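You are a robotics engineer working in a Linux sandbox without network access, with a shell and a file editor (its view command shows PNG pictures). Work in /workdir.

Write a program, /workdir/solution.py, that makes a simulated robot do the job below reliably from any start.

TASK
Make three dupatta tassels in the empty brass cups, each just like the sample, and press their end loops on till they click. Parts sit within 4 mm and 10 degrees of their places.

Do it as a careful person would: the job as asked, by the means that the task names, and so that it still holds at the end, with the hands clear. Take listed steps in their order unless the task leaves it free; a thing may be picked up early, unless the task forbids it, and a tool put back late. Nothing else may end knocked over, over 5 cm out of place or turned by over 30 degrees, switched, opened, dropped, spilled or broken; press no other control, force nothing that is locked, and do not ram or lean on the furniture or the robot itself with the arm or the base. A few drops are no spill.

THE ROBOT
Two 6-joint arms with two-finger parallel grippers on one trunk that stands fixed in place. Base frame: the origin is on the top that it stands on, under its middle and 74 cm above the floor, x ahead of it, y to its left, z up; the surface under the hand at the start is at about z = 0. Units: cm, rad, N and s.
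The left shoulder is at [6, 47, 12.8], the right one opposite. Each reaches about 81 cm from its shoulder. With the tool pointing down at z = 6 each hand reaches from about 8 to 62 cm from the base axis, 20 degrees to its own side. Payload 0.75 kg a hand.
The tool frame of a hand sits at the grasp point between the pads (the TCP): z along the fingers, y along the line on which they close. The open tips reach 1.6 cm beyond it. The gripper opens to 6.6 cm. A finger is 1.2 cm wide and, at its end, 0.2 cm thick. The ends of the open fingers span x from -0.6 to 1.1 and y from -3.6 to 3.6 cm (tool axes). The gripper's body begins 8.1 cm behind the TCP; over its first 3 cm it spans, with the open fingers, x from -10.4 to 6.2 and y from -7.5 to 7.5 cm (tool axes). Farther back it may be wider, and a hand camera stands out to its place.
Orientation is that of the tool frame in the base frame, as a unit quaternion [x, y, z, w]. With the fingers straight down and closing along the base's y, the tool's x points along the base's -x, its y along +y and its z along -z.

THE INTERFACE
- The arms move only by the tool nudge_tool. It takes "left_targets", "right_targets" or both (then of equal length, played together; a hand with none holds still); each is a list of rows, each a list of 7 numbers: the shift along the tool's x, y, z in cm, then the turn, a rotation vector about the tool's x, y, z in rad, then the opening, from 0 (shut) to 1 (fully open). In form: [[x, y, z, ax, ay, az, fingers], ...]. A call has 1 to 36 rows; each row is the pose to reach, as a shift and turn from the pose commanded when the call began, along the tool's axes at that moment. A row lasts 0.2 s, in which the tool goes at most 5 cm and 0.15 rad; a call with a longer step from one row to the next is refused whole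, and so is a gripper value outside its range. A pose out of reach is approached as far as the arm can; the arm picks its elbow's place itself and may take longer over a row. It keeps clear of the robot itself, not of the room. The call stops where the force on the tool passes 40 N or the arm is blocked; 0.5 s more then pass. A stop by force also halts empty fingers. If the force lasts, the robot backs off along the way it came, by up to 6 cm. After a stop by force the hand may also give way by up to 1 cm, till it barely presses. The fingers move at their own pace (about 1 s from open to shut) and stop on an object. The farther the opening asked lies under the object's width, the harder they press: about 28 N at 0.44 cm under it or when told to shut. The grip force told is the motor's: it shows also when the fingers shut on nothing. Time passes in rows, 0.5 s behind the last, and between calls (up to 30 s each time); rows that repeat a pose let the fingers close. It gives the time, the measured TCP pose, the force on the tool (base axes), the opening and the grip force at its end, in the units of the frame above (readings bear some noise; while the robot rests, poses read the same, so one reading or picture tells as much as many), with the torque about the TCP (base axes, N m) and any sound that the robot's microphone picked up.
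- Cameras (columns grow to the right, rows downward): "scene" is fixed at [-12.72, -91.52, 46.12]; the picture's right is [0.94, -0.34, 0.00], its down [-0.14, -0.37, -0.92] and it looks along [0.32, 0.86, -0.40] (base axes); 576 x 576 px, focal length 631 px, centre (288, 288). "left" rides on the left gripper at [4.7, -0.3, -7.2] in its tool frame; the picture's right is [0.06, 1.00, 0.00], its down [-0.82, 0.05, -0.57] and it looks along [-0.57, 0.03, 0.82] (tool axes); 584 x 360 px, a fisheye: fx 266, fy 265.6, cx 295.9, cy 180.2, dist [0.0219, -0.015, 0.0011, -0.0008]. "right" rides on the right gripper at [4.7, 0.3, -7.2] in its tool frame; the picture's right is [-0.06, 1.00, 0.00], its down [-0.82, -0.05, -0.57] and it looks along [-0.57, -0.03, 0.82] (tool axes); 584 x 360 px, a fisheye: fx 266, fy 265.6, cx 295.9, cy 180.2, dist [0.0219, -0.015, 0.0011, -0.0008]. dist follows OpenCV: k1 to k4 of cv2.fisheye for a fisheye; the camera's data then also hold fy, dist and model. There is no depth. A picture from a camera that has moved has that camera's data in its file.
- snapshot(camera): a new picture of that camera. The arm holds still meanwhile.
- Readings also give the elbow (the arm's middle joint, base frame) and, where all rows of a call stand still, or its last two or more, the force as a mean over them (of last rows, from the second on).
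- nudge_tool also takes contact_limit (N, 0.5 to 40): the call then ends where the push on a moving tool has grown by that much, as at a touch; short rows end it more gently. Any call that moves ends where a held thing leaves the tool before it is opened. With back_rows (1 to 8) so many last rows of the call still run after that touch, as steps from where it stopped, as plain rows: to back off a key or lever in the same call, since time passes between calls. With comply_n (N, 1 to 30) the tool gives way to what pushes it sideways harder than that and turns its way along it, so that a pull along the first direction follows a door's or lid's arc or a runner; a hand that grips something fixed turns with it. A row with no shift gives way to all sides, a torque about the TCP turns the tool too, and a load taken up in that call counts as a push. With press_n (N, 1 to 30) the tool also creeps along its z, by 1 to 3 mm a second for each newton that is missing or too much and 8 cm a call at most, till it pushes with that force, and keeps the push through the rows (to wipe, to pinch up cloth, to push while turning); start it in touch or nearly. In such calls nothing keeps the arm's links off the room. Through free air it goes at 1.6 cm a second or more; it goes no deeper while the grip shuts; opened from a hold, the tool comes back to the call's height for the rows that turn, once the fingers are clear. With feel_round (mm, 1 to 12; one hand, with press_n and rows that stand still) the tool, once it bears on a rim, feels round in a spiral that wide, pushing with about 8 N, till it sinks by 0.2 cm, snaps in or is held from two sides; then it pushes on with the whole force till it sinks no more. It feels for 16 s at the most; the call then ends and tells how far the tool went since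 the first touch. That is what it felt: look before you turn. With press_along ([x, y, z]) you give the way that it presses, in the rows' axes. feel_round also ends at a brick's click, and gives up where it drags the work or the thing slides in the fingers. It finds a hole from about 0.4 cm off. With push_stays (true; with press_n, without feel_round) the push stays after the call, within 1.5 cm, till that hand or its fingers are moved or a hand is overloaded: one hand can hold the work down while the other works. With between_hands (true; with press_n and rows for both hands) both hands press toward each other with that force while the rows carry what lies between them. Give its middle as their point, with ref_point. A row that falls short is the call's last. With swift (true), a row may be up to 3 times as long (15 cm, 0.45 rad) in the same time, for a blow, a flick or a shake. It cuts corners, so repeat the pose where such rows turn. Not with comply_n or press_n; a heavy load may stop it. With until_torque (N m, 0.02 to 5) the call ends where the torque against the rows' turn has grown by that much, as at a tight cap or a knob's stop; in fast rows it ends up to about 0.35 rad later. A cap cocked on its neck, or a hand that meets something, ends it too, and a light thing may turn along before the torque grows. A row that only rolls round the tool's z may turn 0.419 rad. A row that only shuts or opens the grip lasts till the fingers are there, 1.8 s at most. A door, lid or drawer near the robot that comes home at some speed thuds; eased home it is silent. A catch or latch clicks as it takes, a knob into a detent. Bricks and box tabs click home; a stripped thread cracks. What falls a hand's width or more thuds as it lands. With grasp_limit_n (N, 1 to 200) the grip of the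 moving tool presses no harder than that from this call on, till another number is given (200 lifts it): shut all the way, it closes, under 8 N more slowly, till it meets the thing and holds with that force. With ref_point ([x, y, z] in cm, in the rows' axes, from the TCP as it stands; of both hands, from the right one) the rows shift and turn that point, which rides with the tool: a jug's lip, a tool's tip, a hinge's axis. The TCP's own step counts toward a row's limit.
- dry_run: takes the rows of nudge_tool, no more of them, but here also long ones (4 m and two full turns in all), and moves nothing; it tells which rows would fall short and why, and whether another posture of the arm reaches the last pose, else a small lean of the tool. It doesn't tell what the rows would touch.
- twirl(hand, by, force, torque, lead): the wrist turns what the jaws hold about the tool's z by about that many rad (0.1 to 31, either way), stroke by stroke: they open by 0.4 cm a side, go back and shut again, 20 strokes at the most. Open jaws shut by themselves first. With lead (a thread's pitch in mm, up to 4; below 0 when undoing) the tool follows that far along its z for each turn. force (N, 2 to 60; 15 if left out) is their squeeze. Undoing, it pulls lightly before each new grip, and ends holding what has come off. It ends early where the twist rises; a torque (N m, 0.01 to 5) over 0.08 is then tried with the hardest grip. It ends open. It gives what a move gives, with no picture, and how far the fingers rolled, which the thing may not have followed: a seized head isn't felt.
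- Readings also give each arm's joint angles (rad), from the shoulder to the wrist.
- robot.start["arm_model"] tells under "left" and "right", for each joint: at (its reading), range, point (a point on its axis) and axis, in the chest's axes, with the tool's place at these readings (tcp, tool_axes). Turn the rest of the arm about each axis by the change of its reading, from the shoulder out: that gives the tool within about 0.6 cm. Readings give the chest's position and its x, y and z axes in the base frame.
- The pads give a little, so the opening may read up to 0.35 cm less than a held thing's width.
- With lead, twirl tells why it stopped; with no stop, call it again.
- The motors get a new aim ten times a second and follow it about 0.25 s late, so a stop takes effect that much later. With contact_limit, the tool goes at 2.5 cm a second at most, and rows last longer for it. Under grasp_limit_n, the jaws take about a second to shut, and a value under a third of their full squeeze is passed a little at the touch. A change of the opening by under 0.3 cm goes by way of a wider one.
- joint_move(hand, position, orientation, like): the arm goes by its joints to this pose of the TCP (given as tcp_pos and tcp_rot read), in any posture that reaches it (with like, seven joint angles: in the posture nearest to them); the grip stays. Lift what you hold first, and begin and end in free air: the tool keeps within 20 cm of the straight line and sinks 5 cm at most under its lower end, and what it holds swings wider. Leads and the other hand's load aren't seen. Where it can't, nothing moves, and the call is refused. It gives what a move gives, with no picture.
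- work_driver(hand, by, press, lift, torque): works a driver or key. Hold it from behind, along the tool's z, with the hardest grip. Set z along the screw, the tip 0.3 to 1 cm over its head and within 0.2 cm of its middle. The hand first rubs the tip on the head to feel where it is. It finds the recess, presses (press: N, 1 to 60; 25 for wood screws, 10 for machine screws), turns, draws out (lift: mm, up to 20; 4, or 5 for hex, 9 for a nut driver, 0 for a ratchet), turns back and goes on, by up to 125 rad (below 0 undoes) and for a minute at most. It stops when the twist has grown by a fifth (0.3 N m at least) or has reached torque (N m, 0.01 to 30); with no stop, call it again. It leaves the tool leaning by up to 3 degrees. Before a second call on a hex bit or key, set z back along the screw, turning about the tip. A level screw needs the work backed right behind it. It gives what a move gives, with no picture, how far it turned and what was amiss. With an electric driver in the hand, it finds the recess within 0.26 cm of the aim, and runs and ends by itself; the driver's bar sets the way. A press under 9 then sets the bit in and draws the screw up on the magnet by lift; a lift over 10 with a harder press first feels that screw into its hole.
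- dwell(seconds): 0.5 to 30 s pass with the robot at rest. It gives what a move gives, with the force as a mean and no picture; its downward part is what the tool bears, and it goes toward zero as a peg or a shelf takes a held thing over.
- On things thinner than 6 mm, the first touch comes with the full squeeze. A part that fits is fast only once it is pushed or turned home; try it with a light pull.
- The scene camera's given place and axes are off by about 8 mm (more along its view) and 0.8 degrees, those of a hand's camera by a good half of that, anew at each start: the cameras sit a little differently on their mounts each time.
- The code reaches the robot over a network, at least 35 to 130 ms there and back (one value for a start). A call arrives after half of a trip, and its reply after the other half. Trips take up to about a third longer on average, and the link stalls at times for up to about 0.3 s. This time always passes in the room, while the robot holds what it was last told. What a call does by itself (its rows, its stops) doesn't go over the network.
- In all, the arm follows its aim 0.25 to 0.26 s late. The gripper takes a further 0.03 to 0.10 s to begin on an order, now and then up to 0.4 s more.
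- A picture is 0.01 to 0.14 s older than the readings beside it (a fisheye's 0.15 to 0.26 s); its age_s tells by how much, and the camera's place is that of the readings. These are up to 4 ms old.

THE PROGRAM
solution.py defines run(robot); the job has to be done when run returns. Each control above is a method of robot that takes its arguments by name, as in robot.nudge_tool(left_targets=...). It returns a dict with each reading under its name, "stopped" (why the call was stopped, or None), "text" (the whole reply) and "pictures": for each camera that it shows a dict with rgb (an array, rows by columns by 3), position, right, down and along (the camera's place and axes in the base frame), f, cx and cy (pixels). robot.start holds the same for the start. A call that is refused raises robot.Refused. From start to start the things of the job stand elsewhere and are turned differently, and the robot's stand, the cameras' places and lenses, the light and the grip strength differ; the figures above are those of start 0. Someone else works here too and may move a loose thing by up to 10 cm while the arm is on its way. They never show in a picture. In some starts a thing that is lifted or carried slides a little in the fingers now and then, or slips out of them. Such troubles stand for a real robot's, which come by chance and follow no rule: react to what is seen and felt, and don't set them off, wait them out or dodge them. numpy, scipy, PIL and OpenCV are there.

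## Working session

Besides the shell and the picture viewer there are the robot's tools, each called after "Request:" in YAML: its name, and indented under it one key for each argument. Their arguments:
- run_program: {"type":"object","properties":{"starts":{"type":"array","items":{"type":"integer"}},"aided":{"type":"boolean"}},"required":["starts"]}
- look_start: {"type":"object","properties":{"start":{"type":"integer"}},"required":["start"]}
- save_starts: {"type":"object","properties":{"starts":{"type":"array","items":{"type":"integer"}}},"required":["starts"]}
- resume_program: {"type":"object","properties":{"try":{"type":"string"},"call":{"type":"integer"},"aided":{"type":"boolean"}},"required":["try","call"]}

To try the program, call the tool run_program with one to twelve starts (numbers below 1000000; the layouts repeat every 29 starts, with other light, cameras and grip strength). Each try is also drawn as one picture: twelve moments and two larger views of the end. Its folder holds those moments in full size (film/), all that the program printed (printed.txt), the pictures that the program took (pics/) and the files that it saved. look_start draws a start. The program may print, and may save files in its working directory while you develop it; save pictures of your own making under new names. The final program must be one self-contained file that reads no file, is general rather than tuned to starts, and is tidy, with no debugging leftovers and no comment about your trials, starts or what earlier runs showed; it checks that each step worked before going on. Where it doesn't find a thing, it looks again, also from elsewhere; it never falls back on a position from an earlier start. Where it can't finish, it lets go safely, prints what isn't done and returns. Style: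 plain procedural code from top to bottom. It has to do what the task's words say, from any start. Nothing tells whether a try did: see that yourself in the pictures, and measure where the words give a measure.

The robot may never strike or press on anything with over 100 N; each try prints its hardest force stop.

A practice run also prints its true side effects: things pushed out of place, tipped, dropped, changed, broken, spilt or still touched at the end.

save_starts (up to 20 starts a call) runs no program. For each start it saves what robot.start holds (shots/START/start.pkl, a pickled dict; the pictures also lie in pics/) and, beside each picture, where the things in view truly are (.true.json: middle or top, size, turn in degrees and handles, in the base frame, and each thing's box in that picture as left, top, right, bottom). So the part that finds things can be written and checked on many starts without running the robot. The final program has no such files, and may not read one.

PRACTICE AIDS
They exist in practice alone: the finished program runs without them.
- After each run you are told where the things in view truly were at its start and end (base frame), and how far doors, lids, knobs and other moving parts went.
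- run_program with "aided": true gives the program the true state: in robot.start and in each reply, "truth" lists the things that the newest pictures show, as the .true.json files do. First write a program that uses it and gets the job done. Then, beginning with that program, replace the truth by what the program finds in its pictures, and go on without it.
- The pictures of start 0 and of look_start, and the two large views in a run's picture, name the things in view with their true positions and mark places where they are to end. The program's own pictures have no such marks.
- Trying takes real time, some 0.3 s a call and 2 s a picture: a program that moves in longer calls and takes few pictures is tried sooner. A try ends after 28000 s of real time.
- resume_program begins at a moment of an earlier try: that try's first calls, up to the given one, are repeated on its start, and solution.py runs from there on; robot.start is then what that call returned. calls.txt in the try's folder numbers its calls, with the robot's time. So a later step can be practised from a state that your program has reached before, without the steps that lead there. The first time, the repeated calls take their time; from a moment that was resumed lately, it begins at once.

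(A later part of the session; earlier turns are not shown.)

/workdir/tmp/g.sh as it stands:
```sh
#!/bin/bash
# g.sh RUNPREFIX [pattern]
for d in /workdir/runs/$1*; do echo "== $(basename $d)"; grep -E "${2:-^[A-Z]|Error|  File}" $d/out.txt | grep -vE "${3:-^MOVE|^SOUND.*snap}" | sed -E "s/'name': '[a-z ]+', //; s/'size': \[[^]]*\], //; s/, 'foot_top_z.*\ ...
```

Request:
run_program:
  starts: [3,8,11,12,13,15,17,18,19,20,21,23]
  aided: true

```text
start 3: the program ran to its end; ended at 665 s after 502 calls; force stops 0; side effects: none; picture: runs/020_start3/film.png
truly, at the start (base frame, cm): silk tassel middle [19.4, 34.6, 7.2], turned -121.0 degrees; bell cap middle [41.7, 4.4, 0.8], turned 57.0 degrees; large bead middle [26.5, -4.6, 1.2], turned 175.0 degrees; pearl bead middle [7.6, -25.2, 0.8], turned -146.0 degrees; silk tassel middle [16.5, 29.6, 7.2], turned -121.0 degrees; bell cap middle [3.5, -12.5, 0.8], turned 122.0 degrees; large bead middle [36.1, -3.1, 1.2], turned -87.0 degrees; pearl bead middle [45.4, -7.8, 0.8], turned 58.0 degrees; silk tassel middle [13.5, 24.6, 7.2], turned -121.0 degrees; bell cap middle [37.4, -35.2, 0.8], turned -133.0 degrees; large bead middle [50.3, 7.2, 1.2], turned -29.0 degrees; pearl bead middle [20.8, 9.0, 0.8], turned -162.0 degrees; end loop middle [35.4, -28.0, 1.7], turned -169.0 degrees; end loop middle [25.6, -37.5, 1.3], turned -148.0 degrees; end loop middle [18.3, -19.6, 1.7], turned -99.0 degrees; spare bead middle [27.9, -11.6, 1.2], turned -90.0 degrees
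truly, at the end (base frame, cm): silk tassel middle [27.4, 3.0, 8.2], turned -138.0 degrees; bell cap middle [27.5, 17.0, 9.2], turned 52.0 degrees; large bead middle [27.4, 3.0, 11.2], turned 160.0 degrees; pearl bead middle [27.5, 3.1, 13.1], turned 165.0 degrees; silk tassel middle [27.5, 10.1, 8.2], turned -119.0 degrees; bell cap middle [27.5, 10.1, 9.2], turned 70.0 degrees; large bead middle [27.5, 17.0, 11.2], turned -68.0 degrees; pearl bead middle [27.4, 17.1, 13.1], turned 79.0 degrees; silk tassel middle [27.5, 17.0, 8.2], turned -102.0 degrees; bell cap middle [27.5, 3.1, 9.2], turned -22.0 degrees; large bead middle [27.5, 10.1, 11.2], turned -41.0 degrees; pearl bead middle [27.5, 10.0, 13.1], turned -142.0 degrees; end loop middle [27.5, 17.0, 15.2], turned -90.0 degrees; end loop middle [27.4, 3.0, 15.2], turned -95.0 degrees; end loop middle [27.5, 10.1, 15.2], turned -87.0 degrees; ball of yarn middle [53.1, -34.4, 10.5], turned -73.0 degrees

start 8: the program ran to its end; ended at 750 s after 578 calls; force stops 0; side effects: none; picture: runs/020_start8/film.png
truly, at the start (base frame, cm): silk tassel middle [23.8, 40.0, 7.2], turned -104.0 degrees; bell cap middle [20.5, -2.3, 0.8], turned 21.0 degrees; large bead middle [7.3, -25.6, 1.2], turned 105.0 degrees; pearl bead middle [10.6, -1.5, 0.8], turned 127.0 degrees; silk tassel middle [22.4, 34.4, 7.2], turned -104.0 degrees; bell cap middle [21.3, -28.0, 1.2], turned 46.0 degrees; large bead middle [19.3, -44.3, 1.2], turned -115.0 degrees; pearl bead middle [27.5, -31.9, 1.2], turned 36.0 degrees; silk tassel middle [21.0, 28.8, 7.2], turned -104.0 degrees; bell cap middle [43.1, -0.8, 0.8], turned 54.0 degrees; large bead middle [39.9, 7.8, 1.2], turned -178.0 degrees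; pearl bead middle [8.4, -6.3, 0.8], turned -70.0 degrees; end loop middle [33.5, -26.2, 1.7], turned -151.0 degrees; end loop middle [30.7, -36.1, 1.7], turned -38.0 degrees; end loop middle [19.8, -23.7, 1.7], turned -112.0 degrees; spare bead middle [27.9, -16.6, 1.2], turned -90.0 degrees
truly, at the end (base frame, cm): silk tassel middle [27.5, -2.1, 8.2], turned -134.0 degrees; bell cap middle [27.6, 12.0, 9.2], turned 6.0 degrees; large bead middle [27.5, 4.9, 11.2], turned 47.0 degrees; pearl bead middle [27.6, 11.9, 13.1], turned -139.0 degrees; silk tassel middle [27.5, 5.0, 8.2], turned -141.0 degrees; bell cap middle [27.5, -2.1, 9.2], turned 65.0 degrees; large bead middle [27.5, -2.1, 11.2], turned -62.0 degrees; pearl bead middle [27.4, 5.0, 13.1], turned 70.0 degrees; silk tassel middle [27.5, 11.9, 8.2], turned -111.0 degrees; bell cap middle [27.5, 5.1, 9.2], turned 43.0 degrees; large bead middle [27.5, 12.0, 11.2], turned 139.0 degrees; pearl bead middle [27.5, -2.1, 13.1], turned -93.0 degrees; end loop middle [27.5, -2.1, 15.2], turned -89.0 degrees; end loop middle [27.5, 11.9, 15.2], turned 86.0 degrees; end loop middle [27.5, 5.0, 15.2], turned -86.0 degrees; ball of yarn middle [53.1, -39.4, 10.5], turned -73.0 degrees

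start 11: the program ran to its end; ended at 768 s after 548 calls; force stops 0; side effects: none; picture: runs/020_start11/film.png
truly, at the start (base frame, cm): silk tassel middle [23.6, 31.7, 7.2], turned -89.0 degrees; bell cap middle [30.2, -10.8, 0.8], turned -52.0 degrees; large bead middle [39.6, -46.3, 1.2], turned 160.0 degrees; pearl bead middle [53.1, -12.6, 0.8], turned -111.0 degrees; silk tassel middle [23.7, 25.9, 7.2], turned -89.0 degrees; bell cap middle [47.7, 2.4, 0.8], turned 2.0 degrees; large bead middle [17.9, -36.4, 1.2], turned 126.0 degrees; pearl bead middle [49.8, -8.2, 0.8], turned -128.0 degrees; silk tassel middle [23.8, 20.1, 7.2], turned -89.0 degrees; bell cap middle [9.0, -17.6, 0.8], turned -152.0 degrees; large bead middle [26.6, -26.5, 1.6], turned -112.0 degrees; pearl bead middle [22.3, -48.2, 0.8], turned 9.0 degrees; end loop middle [47.8, -32.9, 1.3], turned 25.0 degrees; end loop middle [48.6, -39.1, 1.3], turned -122.0 degrees; end loop middle [40.0, -32.3, 1.7], turned 57.0 degrees; spare bead middle [33.1, -21.6, 1.6], turned -90.0 degrees
truly, at the end (base frame, cm): silk tassel middle [37.5, -7.0, 8.2], turned -108.0 degrees; bell cap middle [37.5, -6.9, 9.2], turned -55.0 degrees; large bead middle [37.5, 7.0, 11.2], turned -174.0 degrees; pearl bead middle [37.5, -7.0, 13.1], turned -95.0 degrees; silk tassel middle [37.5, 0.0, 8.2], turned -98.0 degrees; bell cap middle [37.4, 7.0, 9.2], turned 71.0 degrees; large bead middle [37.5, -7.0, 11.2], turned -134.0 degrees; pearl bead middle [37.5, 0.1, 13.1], turned -111.0 degrees; silk tassel middle [37.5, 7.0, 8.2], turned -85.0 degrees; bell cap middle [37.5, 0.0, 9.2], turned -179.0 degrees; large bead middle [37.4, 0.0, 11.2], turned -56.0 degrees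; pearl bead middle [37.4, 7.0, 13.1], turned -35.0 degrees; end loop middle [37.5, -7.0, 15.2], turned 90.0 degrees; end loop middle [37.5, 7.0, 15.2], turned -88.0 degrees; end loop middle [37.5, 0.0, 15.2], turned 92.0 degrees; spare bead middle [28.2, -38.4, 1.6], turned -90.0 degrees

start 12: the program ran to its end; ended at 685 s after 501 calls; force stops 0; side effects: none; picture: runs/020_start12/film.png
truly, at the start (base frame, cm): silk tassel middle [26.4, 34.0, 7.2], turned -86.0 degrees; bell cap middle [42.4, -38.0, 0.8], turned -24.0 degrees; large bead middle [52.8, -7.1, 1.2], turned -68.0 degrees; pearl bead middle [19.8, -36.0, 0.8], turned -9.0 degrees; silk tassel middle [26.8, 28.2, 7.2], turned -86.0 degrees; bell cap middle [58.0, -4.2, 0.8], turned 147.0 degrees; large bead middle [8.6, -9.9, 1.2], turned 135.0 degrees; pearl bead middle [24.6, 7.4, 0.8], turned 52.0 degrees; silk tassel middle [27.2, 22.4, 7.2], turned -86.0 degrees; bell cap middle [46.9, 7.8, 0.8], turned -9.0 degrees; large bead middle [27.1, -1.4, 1.2], turned 110.0 degrees; pearl bead middle [27.0, -12.4, 1.2], turned 108.0 degrees; end loop middle [43.8, 1.7, 1.3], turned 83.0 degrees; end loop middle [35.4, -28.9, 1.7], turned 81.0 degrees; end loop middle [29.7, 9.9, 1.3], turned -61.0 degrees; spare bead middle [33.1, -11.6, 1.6], turned -90.0 degrees
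truly, at the end (base frame, cm): silk tassel middle [37.6, 3.1, 8.2], turned -106.0 degrees; bell cap middle [37.5, 3.0, 9.2], turned 16.0 degrees; large bead middle [37.5, 3.1, 11.2], turned -50.0 degrees; pearl bead middle [37.6, 9.9, 13.1], turned -99.0 degrees; silk tassel middle [37.5, 10.0, 8.2], turned -92.0 degrees; bell cap middle [37.6, 10.0, 9.2], turned 168.0 degrees; large bead middle [37.6, 9.9, 11.2], turned 173.0 degrees; pearl bead middle [37.5, 17.0, 13.1], turned 74.0 degrees; silk tassel middle [37.5, 17.0, 8.2], turned -80.0 degrees; bell cap middle [37.4, 17.1, 9.2], turned 2.0 degrees; large bead middle [37.5, 17.0, 11.2], turned 133.0 degrees; pearl bead middle [37.5, 3.1, 13.1], turned 168.0 degrees; end loop middle [37.5, 10.0, 15.2], turned 95.0 degrees; end loop middle [37.6, 3.1, 15.2], turned 91.0 degrees; end loop middle [37.5, 17.0, 15.2], turned -92.0 degrees; spare bead middle [28.3, -28.4, 1.6], turned -90.0 degrees

start 13: the program ran to its end; ended at 777 s after 631 calls; force stops 0; side effects: none; picture: runs/020_start13/film.png
truly, at the start (base frame, cm): silk tassel middle [17.1, 31.5, 7.2], turned -95.0 degrees; bell cap middle [49.5, -11.6, 0.8], turned -57.0 degrees; large bead middle [27.3, -34.9, 1.6], turned 146.0 degrees; pearl bead middle [12.9, -15.7, 0.8], turned -127.0 degrees; silk tassel middle [16.6, 25.7, 7.2], turned -95.0 degrees; bell cap middle [38.2, -16.0, 0.8], turned -79.0 degrees; large bead middle [13.7, 8.4, 1.2], turned -125.0 degrees; pearl bead middle [50.8, -16.7, 0.8], turned 61.0 degrees; silk tassel middle [16.1, 19.9, 7.2], turned -95.0 degrees; bell cap middle [11.4, -4.4, 0.8], turned 138.0 degrees; large bead middle [16.5, -22.6, 1.6], turned 13.0 degrees; pearl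 bead middle [33.9, -7.1, 0.8], turned -126.0 degrees; end loop middle [33.4, -30.9, 1.7], turned -84.0 degrees; end loop middle [31.9, -45.4, 1.3], turned 132.0 degrees; end loop middle [17.8, -8.6, 1.3], turned -52.0 degrees; spare bead middle [27.9, -21.6, 1.2], turned -90.0 degrees
truly, at the end (base frame, cm): silk tassel middle [27.6, -7.1, 8.2], turned -113.0 degrees; bell cap middle [27.5, 7.0, 9.2], turned -25.0 degrees; large bead middle [27.5, -7.0, 11.2], turned 178.0 degrees; pearl bead middle [27.5, 7.0, 13.1], turned -105.0 degrees; silk tassel middle [27.5, 0.1, 8.2], turned -97.0 degrees; bell cap middle [27.5, -7.0, 9.2], turned -63.0 degrees; large bead middle [27.5, 7.1, 11.2], turned -116.0 degrees; pearl bead middle [27.5, 0.1, 13.1], turned 92.0 degrees; silk tassel middle [27.5, 7.0, 8.2], turned -88.0 degrees; bell cap middle [27.5, 0.1, 9.2], turned 120.0 degrees; large bead middle [27.6, 0.1, 11.2], turned 80.0 degrees; pearl bead middle [27.5, -7.0, 13.1], turned -86.0 degrees; end loop middle [27.6, -7.1, 15.2], turned -93.0 degrees; end loop middle [27.5, 0.1, 15.2], turned 87.0 degrees; end loop middle [27.5, 7.0, 15.2], turned -95.0 degrees; ball of yarn middle [53.1, -44.5, 10.5], turned -73.0 degrees

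start 15: the program ran to its end; ended at 798 s after 557 calls; force stops 0; side effects: none; picture: runs/020_start15/film.png
truly, at the start (base frame, cm): silk tassel middle [22.0, 32.5, 7.2], turned -65.0 degrees; bell cap middle [22.5, -38.2, 0.8], turned -25.0 degrees; large bead middle [27.2, -3.3, 1.2], turned -109.0 degrees; pearl bead middle [40.4, -21.7, 1.2], turned -133.0 degrees; silk tassel middle [24.5, 27.3, 7.2], turned -65.0 degrees; bell cap middle [52.8, 4.1, 0.8], turned 105.0 degrees; large bead middle [30.9, 3.3, 1.2], turned 148.0 degrees; pearl bead middle [12.2, -11.7, 0.8], turned -82.0 degrees; silk tassel middle [27.0, 22.0, 7.2], turned -65.0 degrees; bell cap middle [37.0, 24.3, 0.8], turned 165.0 degrees; large bead middle [29.7, -35.6, 1.2], turned 23.0 degrees; pearl bead middle [28.8, -19.4, 1.2], turned 53.0 degrees; end loop middle [42.6, -27.4, 1.7], turned -15.0 degrees; end loop middle [41.7, -35.4, 1.3], turned -78.0 degrees; end loop middle [25.1, 11.7, 1.3], turned 52.0 degrees; spare bead middle [33.1, -11.6, 1.6], turned -90.0 degrees
truly, at the end (base frame, cm): silk tassel middle [37.5, 2.9, 8.2], turned -75.0 degrees; bell cap middle [37.5, 2.9, 9.2], turned -125.0 degrees; large bead middle [37.5, 17.1, 11.2], turned -87.0 degrees; pearl bead middle [37.5, 10.1, 13.1], turned -78.0 degrees; silk tassel middle [37.4, 10.0, 8.2], turned -65.0 degrees; bell cap middle [37.4, 10.0, 9.2], turned 109.0 degrees; large bead middle [37.5, 10.0, 11.2], turned 150.0 degrees; pearl bead middle [37.4, 17.1, 13.1], turned -23.0 degrees; silk tassel middle [37.4, 17.0, 8.2], turned -58.0 degrees; bell cap middle [37.4, 17.1, 9.2], turned -158.0 degrees; large bead middle [37.4, 2.9, 11.2], turned 10.0 degrees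; pearl bead middle [37.4, 2.9, 13.1], turned 87.0 degrees; end loop middle [37.4, 10.0, 15.2], turned 91.0 degrees; end loop middle [37.5, 2.9, 15.2], turned -89.0 degrees; end loop middle [37.4, 17.0, 15.2], turned 93.0 degrees; spare bead middle [28.3, -28.4, 1.6], turned -90.0 degrees

start 17: the program ran to its end; ended at 827 s after 590 calls; force stops 0; side effects: none; picture: runs/020_start17/film.png
truly, at the start (base frame, cm): silk tassel middle [18.2, 26.3, 7.2], turned -67.0 degrees; bell cap middle [10.5, -29.7, 0.8], turned 127.0 degrees; large bead middle [27.7, -30.4, 1.6], turned -119.0 degrees; pearl bead middle [23.2, -3.6, 0.8], turned -171.0 degrees; silk tassel middle [20.5, 21.0, 7.2], turned -67.0 degrees; bell cap middle [23.4, 2.9, 0.8], turned -81.0 degrees; large bead middle [40.1, 6.1, 1.2], turned 179.0 degrees; pearl bead middle [44.3, -1.3, 0.8], turned -146.0 degrees; silk tassel middle [22.8, 15.6, 7.2], turned -67.0 degrees; bell cap middle [51.0, -8.3, 0.8], turned 55.0 degrees; large bead middle [22.3, -22.6, 1.6], turned -45.0 degrees; pearl bead middle [28.4, -34.9, 1.2], turned 25.0 degrees; end loop middle [37.8, -31.4, 1.7], turned 165.0 degrees; end loop middle [31.0, -42.1, 1.3], turned 49.0 degrees; end loop middle [22.3, -27.7, 1.7], turned -14.0 degrees; spare bead middle [32.9, -16.6, 1.2], turned -90.0 degrees
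truly, at the end (base frame, cm): silk tassel middle [32.5, -2.0, 8.2], turned -69.0 degrees; bell cap middle [32.4, -2.1, 9.2], turned 10.0 degrees; large bead middle [32.6, 4.9, 11.2], turned -108.0 degrees; pearl bead middle [32.4, -2.0, 13.1], turned -176.0 degrees; silk tassel middle [32.5, 5.0, 8.2], turned -67.0 degrees; bell cap middle [32.5, 11.9, 9.2], turned -63.0 degrees; large bead middle [32.5, 12.0, 11.2], turned -104.0 degrees; pearl bead middle [32.5, 12.0, 13.1], turned -141.0 degrees; silk tassel middle [32.5, 11.9, 8.2], turned -58.0 degrees; bell cap middle [32.6, 5.0, 9.2], turned 76.0 degrees; large bead middle [32.5, -2.0, 11.2], turned -42.0 degrees; pearl bead middle [32.5, 5.0, 13.1], turned 2.0 degrees; end loop middle [32.5, 5.0, 15.2], turned -82.0 degrees; end loop middle [32.5, -2.0, 15.2], turned 86.0 degrees; end loop middle [32.5, 11.9, 15.2], turned -93.0 degrees; spare bead middle [23.3, -33.4, 1.6], turned -90.0 degrees

start 18: the program ran to its end; ended at 820 s after 600 calls; force stops 0; side effects: none; picture: runs/020_start18/film.png
truly, at the start (base frame, cm): silk tassel middle [21.2, 32.4, 7.2], turned -87.0 degrees; bell cap middle [42.8, -49.8, 0.8], turned -20.0 degrees; large bead middle [28.9, -21.4, 1.6], turned -88.0 degrees; pearl bead middle [6.9, -20.6, 0.8], turned 163.0 degrees; silk tassel middle [21.5, 26.6, 7.2], turned -87.0 degrees; bell cap middle [26.4, -3.0, 0.8], turned -70.0 degrees; large bead middle [51.8, -7.5, 1.2], turned 22.0 degrees; pearl bead middle [12.7, -12.3, 0.8], turned 80.0 degrees; silk tassel middle [21.9, 20.9, 7.2], turned -87.0 degrees; bell cap middle [25.5, 1.9, 0.8], turned -4.0 degrees; large bead middle [43.5, -4.3, 1.2], turned -166.0 degrees; pearl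 bead middle [30.3, -9.5, 0.8], turned -170.0 degrees; end loop middle [37.7, -32.6, 1.7], turned -55.0 degrees; end loop middle [22.9, -48.9, 1.3], turned 22.0 degrees; end loop middle [27.2, -27.5, 1.7], turned -132.0 degrees; spare bead middle [33.1, -21.6, 1.6], turned -90.0 degrees
truly, at the end (base frame, cm): silk tassel middle [37.5, -7.1, 8.2], turned -105.0 degrees; bell cap middle [37.4, 0.0, 9.2], turned 58.0 degrees; large bead middle [37.5, 6.9, 11.2], turned -67.0 degrees; pearl bead middle [37.5, 0.1, 13.1], turned 130.0 degrees; silk tassel middle [37.5, 0.1, 8.2], turned -90.0 degrees; bell cap middle [37.6, -7.0, 9.2], turned -83.0 degrees; large bead middle [37.5, 0.1, 11.2], turned 39.0 degrees; pearl bead middle [37.4, 7.0, 13.1], turned 111.0 degrees; silk tassel middle [37.5, 7.0, 8.2], turned -80.0 degrees; bell cap middle [37.5, 6.9, 9.2], turned 9.0 degrees; large bead middle [37.5, -7.0, 11.2], turned 151.0 degrees; pearl bead middle [37.5, -7.0, 13.1], turned -177.0 degrees; end loop middle [37.5, -7.1, 15.2], turned -85.0 degrees; end loop middle [37.5, 7.0, 15.2], turned 92.0 degrees; end loop middle [37.5, 0.1, 15.2], turned -93.0 degrees; spare bead middle [28.3, -38.4, 1.6], turned -90.0 degrees

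start 19: the program ran to its end; ended at 903 s after 669 calls; force stops 0; side effects: none; picture: runs/020_start19/film.png
truly, at the start (base frame, cm): silk tassel middle [32.6, 43.2, 7.2], turned -120.0 degrees; bell cap middle [50.8, -4.6, 0.8], turned 22.0 degrees; large bead middle [13.4, -2.9, 1.2], turned 32.0 degrees; pearl bead middle [36.9, -37.6, 0.8], turned 156.0 degrees; silk tassel middle [29.7, 38.1, 7.2], turned -120.0 degrees; bell cap middle [7.9, -26.1, 0.8], turned 73.0 degrees; large bead middle [15.3, 4.7, 1.2], turned -157.0 degrees; pearl bead middle [25.6, -30.3, 1.2], turned 84.0 degrees; silk tassel middle [26.8, 33.1, 7.2], turned -120.0 degrees; bell cap middle [38.2, 8.9, 0.8], turned 159.0 degrees; large bead middle [15.6, 13.5, 1.2], turned -62.0 degrees; pearl bead middle [38.3, -30.2, 0.8], turned -167.0 degrees; end loop middle [34.3, -20.8, 1.7], turned -13.0 degrees; end loop middle [33.8, -34.0, 1.3], turned -171.0 degrees; end loop middle [11.1, -8.5, 1.3], turned -155.0 degrees; spare bead middle [27.9, -11.6, 1.2], turned -90.0 degrees
truly, at the end (base frame, cm): silk tassel middle [27.5, 17.0, 8.2], turned -165.0 degrees; bell cap middle [27.5, 17.0, 9.2], turned 20.0 degrees; large bead middle [27.5, 3.0, 11.2], turned 13.0 degrees; pearl bead middle [27.5, 17.1, 13.1], turned -180.0 degrees; silk tassel middle [27.5, 10.1, 8.2], turned -167.0 degrees; bell cap middle [27.5, 3.0, 9.2], turned 23.0 degrees; large bead middle [27.5, 17.0, 11.2], turned -134.0 degrees; pearl bead middle [27.5, 3.1, 13.1], turned 65.0 degrees; silk tassel middle [27.5, 3.0, 8.2], turned 143.0 degrees; bell cap middle [27.5, 10.1, 9.2], turned 150.0 degrees; large bead middle [27.4, 10.0, 11.2], turned -45.0 degrees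; pearl bead middle [27.5, 10.1, 13.1], turned -94.0 degrees; end loop middle [27.5, 3.0, 15.2], turned 87.0 degrees; end loop middle [27.5, 10.1, 15.2], turned -87.0 degrees; end loop middle [27.5, 17.0, 15.2], turned -91.0 degrees; tassel stand middle [29.6, 38.2, 1.2], turned -120.0 degrees

start 20: the program ran to its end; ended at 789 s after 583 calls; force stops 0; side effects: none; picture: runs/020_start20/film.png
truly, at the start (base frame, cm): silk tassel middle [30.7, 42.7, 7.2], turned -98.0 degrees; bell cap middle [33.3, 17.6, 0.8], turned -70.0 degrees; large bead middle [34.8, 9.7, 1.2], turned 26.0 degrees; pearl bead middle [12.7, -18.3, 1.2], turned 131.0 degrees; silk tassel middle [29.8, 37.0, 7.2], turned -98.0 degrees; bell cap middle [39.2, 4.5, 0.8], turned -147.0 degrees; large bead middle [19.1, -33.2, 1.6], turned -160.0 degrees; pearl bead middle [36.8, -25.5, 0.8], turned 63.0 degrees; silk tassel middle [29.0, 31.2, 7.2], turned -98.0 degrees; bell cap middle [46.4, -4.7, 0.8], turned -137.0 degrees; large bead middle [27.8, -13.9, 1.6], turned 179.0 degrees; pearl bead middle [27.1, -19.6, 1.2], turned -36.0 degrees; end loop middle [13.8, -26.4, 1.7], turned 117.0 degrees; end loop middle [34.7, -20.2, 1.3], turned -67.0 degrees; ball of yarn middle [53.1, -34.5, 10.5], turned -73.0 degrees; ball of yarn middle [48.1, -26.9, 4.7], turned -97.0 degrees
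truly, at the end (base frame, cm): silk tassel middle [27.5, 3.0, 8.2], turned -138.0 degrees; bell cap middle [27.5, 10.1, 9.2], turned -102.0 degrees; large bead middle [27.5, 17.0, 11.2], turned 58.0 degrees; pearl bead middle [27.5, 17.0, 13.1], turned -169.0 degrees; silk tassel middle [27.5, 10.1, 8.2], turned -134.0 degrees; bell cap middle [27.5, 17.1, 9.2], turned -146.0 degrees; large bead middle [27.5, 3.0, 11.2], turned -168.0 degrees; pearl bead middle [27.5, 10.1, 13.1], turned 98.0 degrees; silk tassel middle [27.5, 17.1, 8.2], turned -120.0 degrees; bell cap middle [27.6, 2.9, 9.2], turned -114.0 degrees; large bead middle [27.5, 10.0, 11.2], turned 178.0 degrees; pearl bead middle [27.4, 2.9, 13.1], turned 22.0 degrees; end loop middle [27.5, 3.0, 15.2], turned 90.0 degrees; end loop middle [27.5, 17.1, 15.2], turned -88.0 degrees; end loop middle [27.5, 10.1, 15.2], turned 92.0 degrees; tassel stand middle [29.7, 37.0, 1.2], turned -98.0 degrees

start 21: the program ran to its end; ended at 1005 s after 666 calls; force stops 0; side effects: none; picture: runs/020_start21/film.png
truly, at the start (base frame, cm): silk tassel middle [33.0, 37.7, 7.2], turned -89.0 degrees; bell cap middle [36.8, 4.7, 0.8], turned -50.0 degrees; large bead middle [24.9, -40.4, 1.2], turned -152.0 degrees; pearl bead middle [-0.2, -13.6, 0.8], turned -88.0 degrees; silk tassel middle [33.1, 31.9, 7.2], turned -89.0 degrees; bell cap middle [33.3, -15.1, 1.2], turned 114.0 degrees; large bead middle [6.1, -25.1, 1.2], turned -145.0 degrees; pearl bead middle [45.2, -1.1, 0.8], turned 59.0 degrees; silk tassel middle [33.2, 26.1, 7.2], turned -89.0 degrees; bell cap middle [17.3, 4.2, 0.8], turned 38.0 degrees; large bead middle [22.2, -18.7, 1.6], turned -170.0 degrees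; pearl bead middle [34.2, -10.6, 1.2], turned -109.0 degrees; end loop middle [20.1, -1.3, 1.3], turned 100.0 degrees; end loop middle [38.4, -30.4, 1.3], turned 62.0 degrees; end loop middle [6.3, 10.7, 1.3], turned -67.0 degrees; spare bead middle [27.9, -11.6, 1.2], turned -90.0 degrees
truly, at the end (base frame, cm): silk tassel middle [27.5, 2.9, 8.2], turned 154.0 degrees; bell cap middle [27.5, 17.0, 9.2], turned -36.0 degrees; large bead middle [27.5, 3.0, 11.2], turned -133.0 degrees; pearl bead middle [27.5, 3.0, 13.1], turned -121.0 degrees; silk tassel middle [27.5, 10.1, 8.2], turned -119.0 degrees; bell cap middle [27.5, 3.0, 9.2], turned 158.0 degrees; large bead middle [27.5, 10.0, 11.2], turned 163.0 degrees; pearl bead middle [27.4, 17.0, 13.1], turned 55.0 degrees; silk tassel middle [27.5, 17.0, 8.2], turned -121.0 degrees; bell cap middle [27.4, 10.0, 9.2], turned 53.0 degrees; large bead middle [27.4, 17.1, 11.2], turned -144.0 degrees; pearl bead middle [27.4, 10.0, 13.1], turned -61.0 degrees; end loop middle [27.5, 2.9, 15.2], turned 90.0 degrees; end loop middle [27.5, 10.1, 15.2], turned 97.0 degrees; end loop middle [27.5, 17.0, 15.2], turned -86.0 degrees; tassel stand middle [32.9, 32.0, 1.2], turned -89.0 degrees

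start 23: the program ran to its end; ended at 914 s after 642 calls; force stops 0; side effects: none; picture: runs/020_start23/film.png
truly, at the start (base frame, cm): silk tassel middle [37.8, 30.5, 7.2], turned -103.0 degrees; bell cap middle [16.8, -7.0, 0.8], turned 29.0 degrees; large bead middle [19.2, -39.0, 1.2], turned 119.0 degrees; pearl bead middle [21.4, -9.1, 0.8], turned 157.0 degrees; silk tassel middle [36.4, 24.8, 7.2], turned -103.0 degrees; bell cap middle [37.9, -37.4, 1.2], turned 33.0 degrees; large bead middle [24.1, -14.1, 1.2], turned -64.0 degrees; pearl bead middle [47.3, -1.5, 0.8], turned -121.0 degrees; silk tassel middle [35.1, 19.2, 7.2], turned -103.0 degrees; bell cap middle [12.9, -16.6, 0.8], turned -113.0 degrees; large bead middle [25.9, -48.3, 1.2], turned 42.0 degrees; pearl bead middle [43.7, -49.5, 0.8], turned -30.0 degrees; end loop middle [33.8, -28.8, 1.7], turned 83.0 degrees; end loop middle [38.9, -48.7, 1.3], turned -141.0 degrees; end loop middle [29.9, 1.9, 1.3], turned -26.0 degrees; ball of yarn middle [58.1, -36.9, 4.7], turned -97.0 degrees
truly, at the end (base frame, cm): silk tassel middle [37.6, -7.1, 8.2], turned -135.0 degrees; bell cap middle [37.4, 7.0, 9.2], turned 56.0 degrees; large bead middle [37.6, -7.0, 11.2], turned -138.0 degrees; pearl bead middle [37.6, -7.0, 13.1], turned 141.0 degrees; silk tassel middle [37.5, -0.1, 8.2], turned -124.0 degrees; bell cap middle [37.5, -7.1, 9.2], turned -140.0 degrees; large bead middle [37.4, 7.1, 11.2], turned -97.0 degrees; pearl bead middle [37.4, 7.0, 13.1], turned -140.0 degrees; silk tassel middle [37.4, 7.1, 8.2], turned -111.0 degrees; bell cap middle [37.5, -0.1, 9.2], turned -122.0 degrees; large bead middle [37.6, -0.1, 11.2], turned 58.0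 degrees; pearl bead middle [37.5, 0.0, 13.1], turned 32.0 degrees; end loop middle [37.5, -0.1, 15.2], turned 90.0 degrees; end loop middle [37.6, -7.1, 15.2], turned -91.0 degrees; end loop middle [37.4, 7.1, 15.2], turned -87.0 degrees; spare bead middle [28.3, -38.4, 1.6], turned -90.0 degrees
```

```bash
cd /workdir; ls; ls runs | tail -30; W=170 tmp/g.sh 020 'TROUBLE|MISSED|TURNED|RENEW|LOAD NOT|CAME ALONG|thud|DONE|Trouble' | head -100
```

```text
build.sh
dev
pics
runs
shots
solution.py
src
start0
tmp
016_start4
016_start7
017_start1
017_start12
017_start13
017_start3
017_start8
017_start9
018_start1
018_start10
018_start14
018_start16
018_start3
018_start4
018_start8
018_start9
019_start0
019_start8
020_start11
020_start12
020_start13
020_start15
020_start17
020_start18
020_start19
020_start20
020_start21
020_start23
020_start3
020_start8
== 020_start11
TROUBLE a cap is not where it was 287.4 call 202 pic 57
MISSED bead [0.07 0.01 0.19] | T-e [-0.16 -0.02 -0.04] tilt 1 call 298 pic 81
RENEW right [-0. 0.01 -0.03 0. 0.02 -0. ] call 302 pic 83
TURNED bead 13 | T-e [-0. -0.2 0.08] tilt 0 call 333 pic 90
DONE [5, 5, 5]
== 020_start12
DONE [5, 5, 5]
== 020_start13
TURNED pearl 6 | T-e [-0.59 0.19 0.2 ] tilt 0 call 415 pic 103
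MISSED pearl [-0.03 -0.03 -1. ] | T-e [-0.59 0.19 0.2 ] tilt 0 call 415 pic 103
TURNED pearl 10 | T-e [-0.58 0.11 0.19] tilt 6 call 433 pic 107
MISSED pearl [ 0. 0.13 -1.09] | T-e [-0.58 0.11 0.19] tilt 6 call 433 pic 107
TURNED pearl 7 | T-e [-0.48 0.1 0.16] tilt 5 call 439 pic 110
TURNED pearl 7 | T-e [-0.54 0.08 0.14] tilt 2 call 455 pic 112
MISSED pearl [ 0.06 -0.13 -1.04] | T-e [-0.54 0.08 0.14] tilt 2 call 455 pic 112
TURNED pearl 7 | T-e [-0.5 0.15 0.21] tilt 4 call 461 pic 115
TURNED pearl 7 | T-e [-0.51 0.12 0.19] tilt 2 call 473 pic 117
MISSED pearl [ 0.16 0.18 -0.98] | T-e [-0.51 0.12 0.19] tilt 2 call 473 pic 117
TURNED pearl 6 | T-e [-0.46 0.16 0.15] tilt 4 call 479 pic 120
MISSED pearl [-0.1 -0.31 -0.23] | T-e [-0.5 0.16 0.23] tilt 3 call 491 pic 122
MISSED pearl [ 0.13 0.32 -0.18] | T-e [-0.43 0.13 0.18] tilt 3 call 506 pic 126
TROUBLE a loop's ring stands otherwise than it seemed 684.4 call 565 pic 141
TROUBLE a loop's ring stands otherwise than it seemed 701.0 call 574 pic 144
DONE [5, 5, 5]
== 020_start15
MISSED loop [ 0.09 -0.66 -0.77] | T-e [-0.78 0.49 0.17] tilt 26 call 476 pic 118
TURNED loop 24 | T-e [-0.64 0.78 -0.03] tilt 26 call 480 pic 120
TROUBLE the loop has turned too far in the fingers 674.3 call 480 pic 120
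DONE [5, 5, 5]
== 020_start17
MISSED cap [-0. -0.03 -0.01] | T-e [-0.01 0.5 0.01] tilt 0 call 193 pic 54
MISSED cap [ 0.03 -0.02 -0.15] | T-e [-0.04 0.51 -0.05] tilt 0 call 208 pic 58
MISSED loop [-0.81 -0.76 -3.21] | T-e [-0.35 -0. 0.22] tilt 43 call 543 pic 133
TURNED loop 39 | T-e [-0.47 0.03 0.22] tilt 43 call 546 pic 134
TROUBLE the loop has turned too far in the fingers 747.8 call 546 pic 134
DONE [5, 5, 5]
== 020_start18
 MISSED [ 0.04 -0.05 0.64] | T-e [-0.06 0.29 0.01] tilt 3
 MISSED [-0.01 -0.1 0.69] | T-e [-0.05 0.37 0.06] tilt 4
 MISSED [0.01 0.06 2.23] | T-e [-0.11 0.33 0.12] tilt 1
TROUBLE a bead is not where it was 473.9 call 356 pic 81
TROUBLE a loop's ring stands otherwise than it seemed 657.5 call 487 pic 114
DONE [5, 5, 5]
== 020_start19
TURNED tassel 48 | T-e [-0.56 0.02 0.8 ] tilt 0 call 63 pic 27
TROUBLE the tassel has turned too far in the fingers 95.7 call 63 pic 27
 MISSED [ 0.05 -0.09 1.76] | T-e [ 0.38 -0.37 0.39] tilt 8
TROUBLE a cap is not where it was 407.8 call 294 pic 74
MISSED pearl [ 0.06 -0.01 -0.23] | T-e [ 0.07 0.32 -0.17] tilt 0 call 477 pic 119
MISSED pearl [-0.07 0.11 -0.03] | T-e [ 0.15 0.33 -0.08] tilt 0 call 493 pic 123
DONE [5, 5, 5]
== 020_start20
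RENEW left [-0. 0.05 -0.08 0. 0.08 0. ] call 85 pic 29
TROUBLE a bead is not where it was 323.2 call 240 pic 64
TURNED pearl 7 | T-e [-0.31 -0.16 -0.11] tilt 0 call 418 pic 105
MISSED loop [-0.41 -0.25 -1.23] | T-e [-0.55 -0.59 0.13] tilt 35 call 503 pic 122
TURNED loop 36 | T-e [-0.48 -0.39 0.07] tilt 35 call 506 pic 123
TROUBLE the loop has turned too far in the fingers 665.5 call 506 pic 123
DONE [5, 5, 5]
== 020_start21
TURNED tassel 49 | T-e [-0.4 0.32 0.85] tilt 0 call 65 pic 28
TROUBLE the tassel has turned too far in the fingers 110.1 call 65 pic 28
TROUBLE a tassel is not where it was 159.3 call 86 pic 34
TURNED tassel 48 | T-e [-0.36 -0.06 0.7 ] tilt 1 call 199 pic 62
TROUBLE the tassel has turned too far in the fingers 339.0 call 199 pic 62
TURNED tassel 50 | T-e [-0.14 -0.15 0.49] tilt 50 call 203 pic 63
TURNED tassel 19 | T-e [-0.02 -1.26 0.84] tilt 91 call 226 pic 70
TURNED tassel 7 | T-e [0.03 0.8 1.28] tilt 16 call 229 pic 71
DONE [5, 5, 5]
== 020_start23
SOUND 221 thud
TROUBLE the right hand was stopped: stopped in row 9 (right hand): the held thing left the tool 306.5 call 221 pic 59
TROUBLE the fingers do not get down round the bead 477.9 call 318 pic 88
MISSED bead [0.15 0.09 1.02] | T-e [ 0.63 -0.08 -0.07] tilt 1 call 346 pic 94
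TURNED bead 12 | T-e [ 0.61 -0.04 0.05] tilt 1 call 411 pic 111
DONE [5, 5, 5]
== 020_start3
TURNED bead 9 | T-e [-0.23 0.68 0.29] tilt 9 call 244 pic 66
TURNED pearl 8 | T-e [-0.19 0.41 -0.01] tilt 6 call 335 pic 88
DONE [5, 5, 5]
== 020_start8
TURNED cap 12 | T-e [0.02 0.01 0.07] tilt 0 call 233 pic 61
MISSED cap [ 0.02 -0.06 -1.06] | T-e [0.02 0.01 0.07] tilt 0 call 233 pic 61
TURNED bead 11 | T-e [-0.04 0.03 0.08] tilt 0 call 326 pic 84
TURNED bead 12 | T-e [ 0.02 -0.03 0.03] tilt 11 call 328 pic 85
TROUBLE the bead has turned too far in the fingers 428.1 call 328 pic 85
MISSED pearl [-0.01 0.01 -0.03] | T-e [ 0.01 0.11 -0.07] tilt 0 call 428 pic 107
TURNED pearl 6 | T-e [0.04 0.08 0.02] tilt 0 call 466 pic 116
DONE [5, 5, 5]
```

```bash
cd /workdir; wc -l src/*.py; cat build.sh; cat tmp/g.sh; cat dev/wrap.py dev/m2.py
```

```text
   175 src/a_head.py
   237 src/b_arm.py
   479 src/c_vision.py
   234 src/d_map.py
   209 src/e_plan.py
    72 src/f_survey.py
   337 src/g_hands.py
   122 src/h_job.py
   254 src/i_mend.py
    73 src/j_work.py
    14 src/z_run.py
  2206 total
#!/bin/bash
# build.sh [dev main]: with a dev main the program logs; without it is the final file
cd /workdir
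if [ -z "$1" ]; then cat src/[a-z]_*.py > solution.py; else cat src/[a-y]_*.py dev/wrap.py $1 > solution.py; fi
python3 -c "import ast;ast.parse(open('solution.py').read())" && wc -l solution.py
#!/bin/bash
# g.sh RUNPREFIX [pattern]
for d in /workdir/runs/$1*; do echo "== $(basename $d)"; grep -E "${2:-^[A-Z]|Error|  File}" $d/out.txt | grep -vE "${3:-^MOVE|^SOUND.*snap}" | sed -E "s/'name': '[a-z ]+', //; s/'size': \[[^]]*\], //; s/, 'foot_top_z.*\}/}/; s/array\(//g; s/  +/ /g; s/; the commanded pose is now the measured one//" | cut -c1-${W:-190}; done
import pickle,contextlib,traceback,time,sys
CALLS=[];TRUTH={};ALL=[]
class Spy:
    def __init__(s,r): s.r=r;s.start=r.start;s.Refused=r.Refused
    def __getattr__(s,n):
        def call(**k):
            r=getattr(s.r,n)(**k)
            CALLS.append((n,k,{a:b for a,b in r.items() if a!='pictures'},{h:(ARM[h]['aim'].copy(),ARM[h]['errors'].copy()) for h in ARM}))
            if 'time_s' in r: WORLD['time']=r['time_s']
            if r.get('stopped'): print('STOPPED',len(CALLS),r['stopped'])
            if r.get('heard'): print('SOUND',len(CALLS),r['heard'])
            for t in r.get('truth',[]): TRUTH[t['name'],tuple(t['centre'])]=t
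            if 'truth' in r: WORLD['truth']=r['truth']
            return r
        return call
_snap=snap
def snap(hand,*a,**k):
    v=_snap(hand,*a,**k);v['call']=len(CALLS);v['n']=len(ALL);v['tag']=WORLD.get('tag');ALL.append(v)
    if len(ALL)>27: ALL[-4].pop('rgb',None)
    return v
def dump():
    for v in ALL: v.pop('rgb',None)
    pickle.dump(dict(ARM=ARM,VIEWS=VIEWS,ALL=ALL,MARKS=MARKS,STACKS=STACKS,CALLS=CALLS,TRUTH=list(TRUTH.values()),WORLD={k:v for k,v in WORLD.items() if k not in('robot','colours','finger gap','shown','masked')}),open('state.pkl','wb'))
def run(robot):
    np.set_printoptions(suppress=True,precision=2,linewidth=200,legacy='1.25')
    cv2.setNumThreads(0)
    with open('out.txt','w',buffering=1) as f, contextlib.redirect_stdout(f):
        try: main(Spy(robot))
        except Exception: traceback.print_exc(file=f)
        print('END t',WORLD.get('time'),'calls',len(CALLS),'pics',len(ALL),'cpu',round(time.process_time()))
        dump()
NAME={'bead':'large bead','pearl':'pearl bead','cap':'bell cap','loop':'end loop','spare':'spare bead','tassel':'silk tassel'}
def note(*a): print(*a) if a[0][0]==' ' or a[0]=='travel' else print(*a,'call',len(CALLS),'pic',len(ALL))
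def truth_near(kind,p):
    T=[t for t in WORLD.get('truth',[]) if t['name']==NAME[kind]]
    return min(T,key=lambda t:length(np.array(t['centre'])-p)) if T else None
def truth_miss(kind,foot,axis=UP):
    t=truth_near(kind,foot+UP*TALL[kind]/2)
    return f"| T-e {np.array(t['centre'])-axis*TALL[kind]/2-foot} tilt {t['tilt']}" if t else ''
def truth_load(hand):
    L=ARM[hand]['load'];return truth_miss(L['kind'],load_foot(hand),pose(hand)[1]@L['axis'])
def truth_grasp(hand): note('  grasp',truth_load(hand))
def truth_tip(stack,tip):
    m=stack['parts'][-1];t=truth_near(m['kind'],m['foot']+UP*TALL[m['kind']]/2)
    return f"| T-tip {(np.array(t['centre'])-tip)[:2]} tilt {t['tilt']}" if t else ''
def checkpoint():
    pickle.dump(dict(ARM=ARM,MARKS=MARKS,STACKS=STACKS,SHUNNED=SHUNNED,WORLD={k:v for k,v in WORLD.items() if k not in('robot','colours','finger gap','shown','masked','clutter')}),open(f'ck{len(CALLS)}.pkl','wb'))
    import os
    if not os.path.exists('clutter.pkl'): pickle.dump(WORLD['clutter'],open('clutter.pkl','wb'))
def restore(run,call):
    S=pickle.load(open(f'/workdir/runs/{run}/ck{call}.pkl','rb'))
    ARM.update(S['ARM']);MARKS[:]=S['MARKS'];STACKS[:]=S['STACKS'];SHUNNED[:]=S.get('SHUNNED',[]);WORLD.update(S['WORLD']);WORLD['clutter']=pickle.load(open(f'/workdir/runs/{run}/clutter.pkl','rb'))
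def main(robot):
    WORLD['robot']=robot
    for h in HANDS: load_arm(h,robot.start)
    survey()
    print([(m['kind'],m.get('count'),m['foot']) for m in MARKS if m['there']])
    try: work()
    finally:
        withdraw();print('DONE',[len(s['parts']) for s in STACKS])
```

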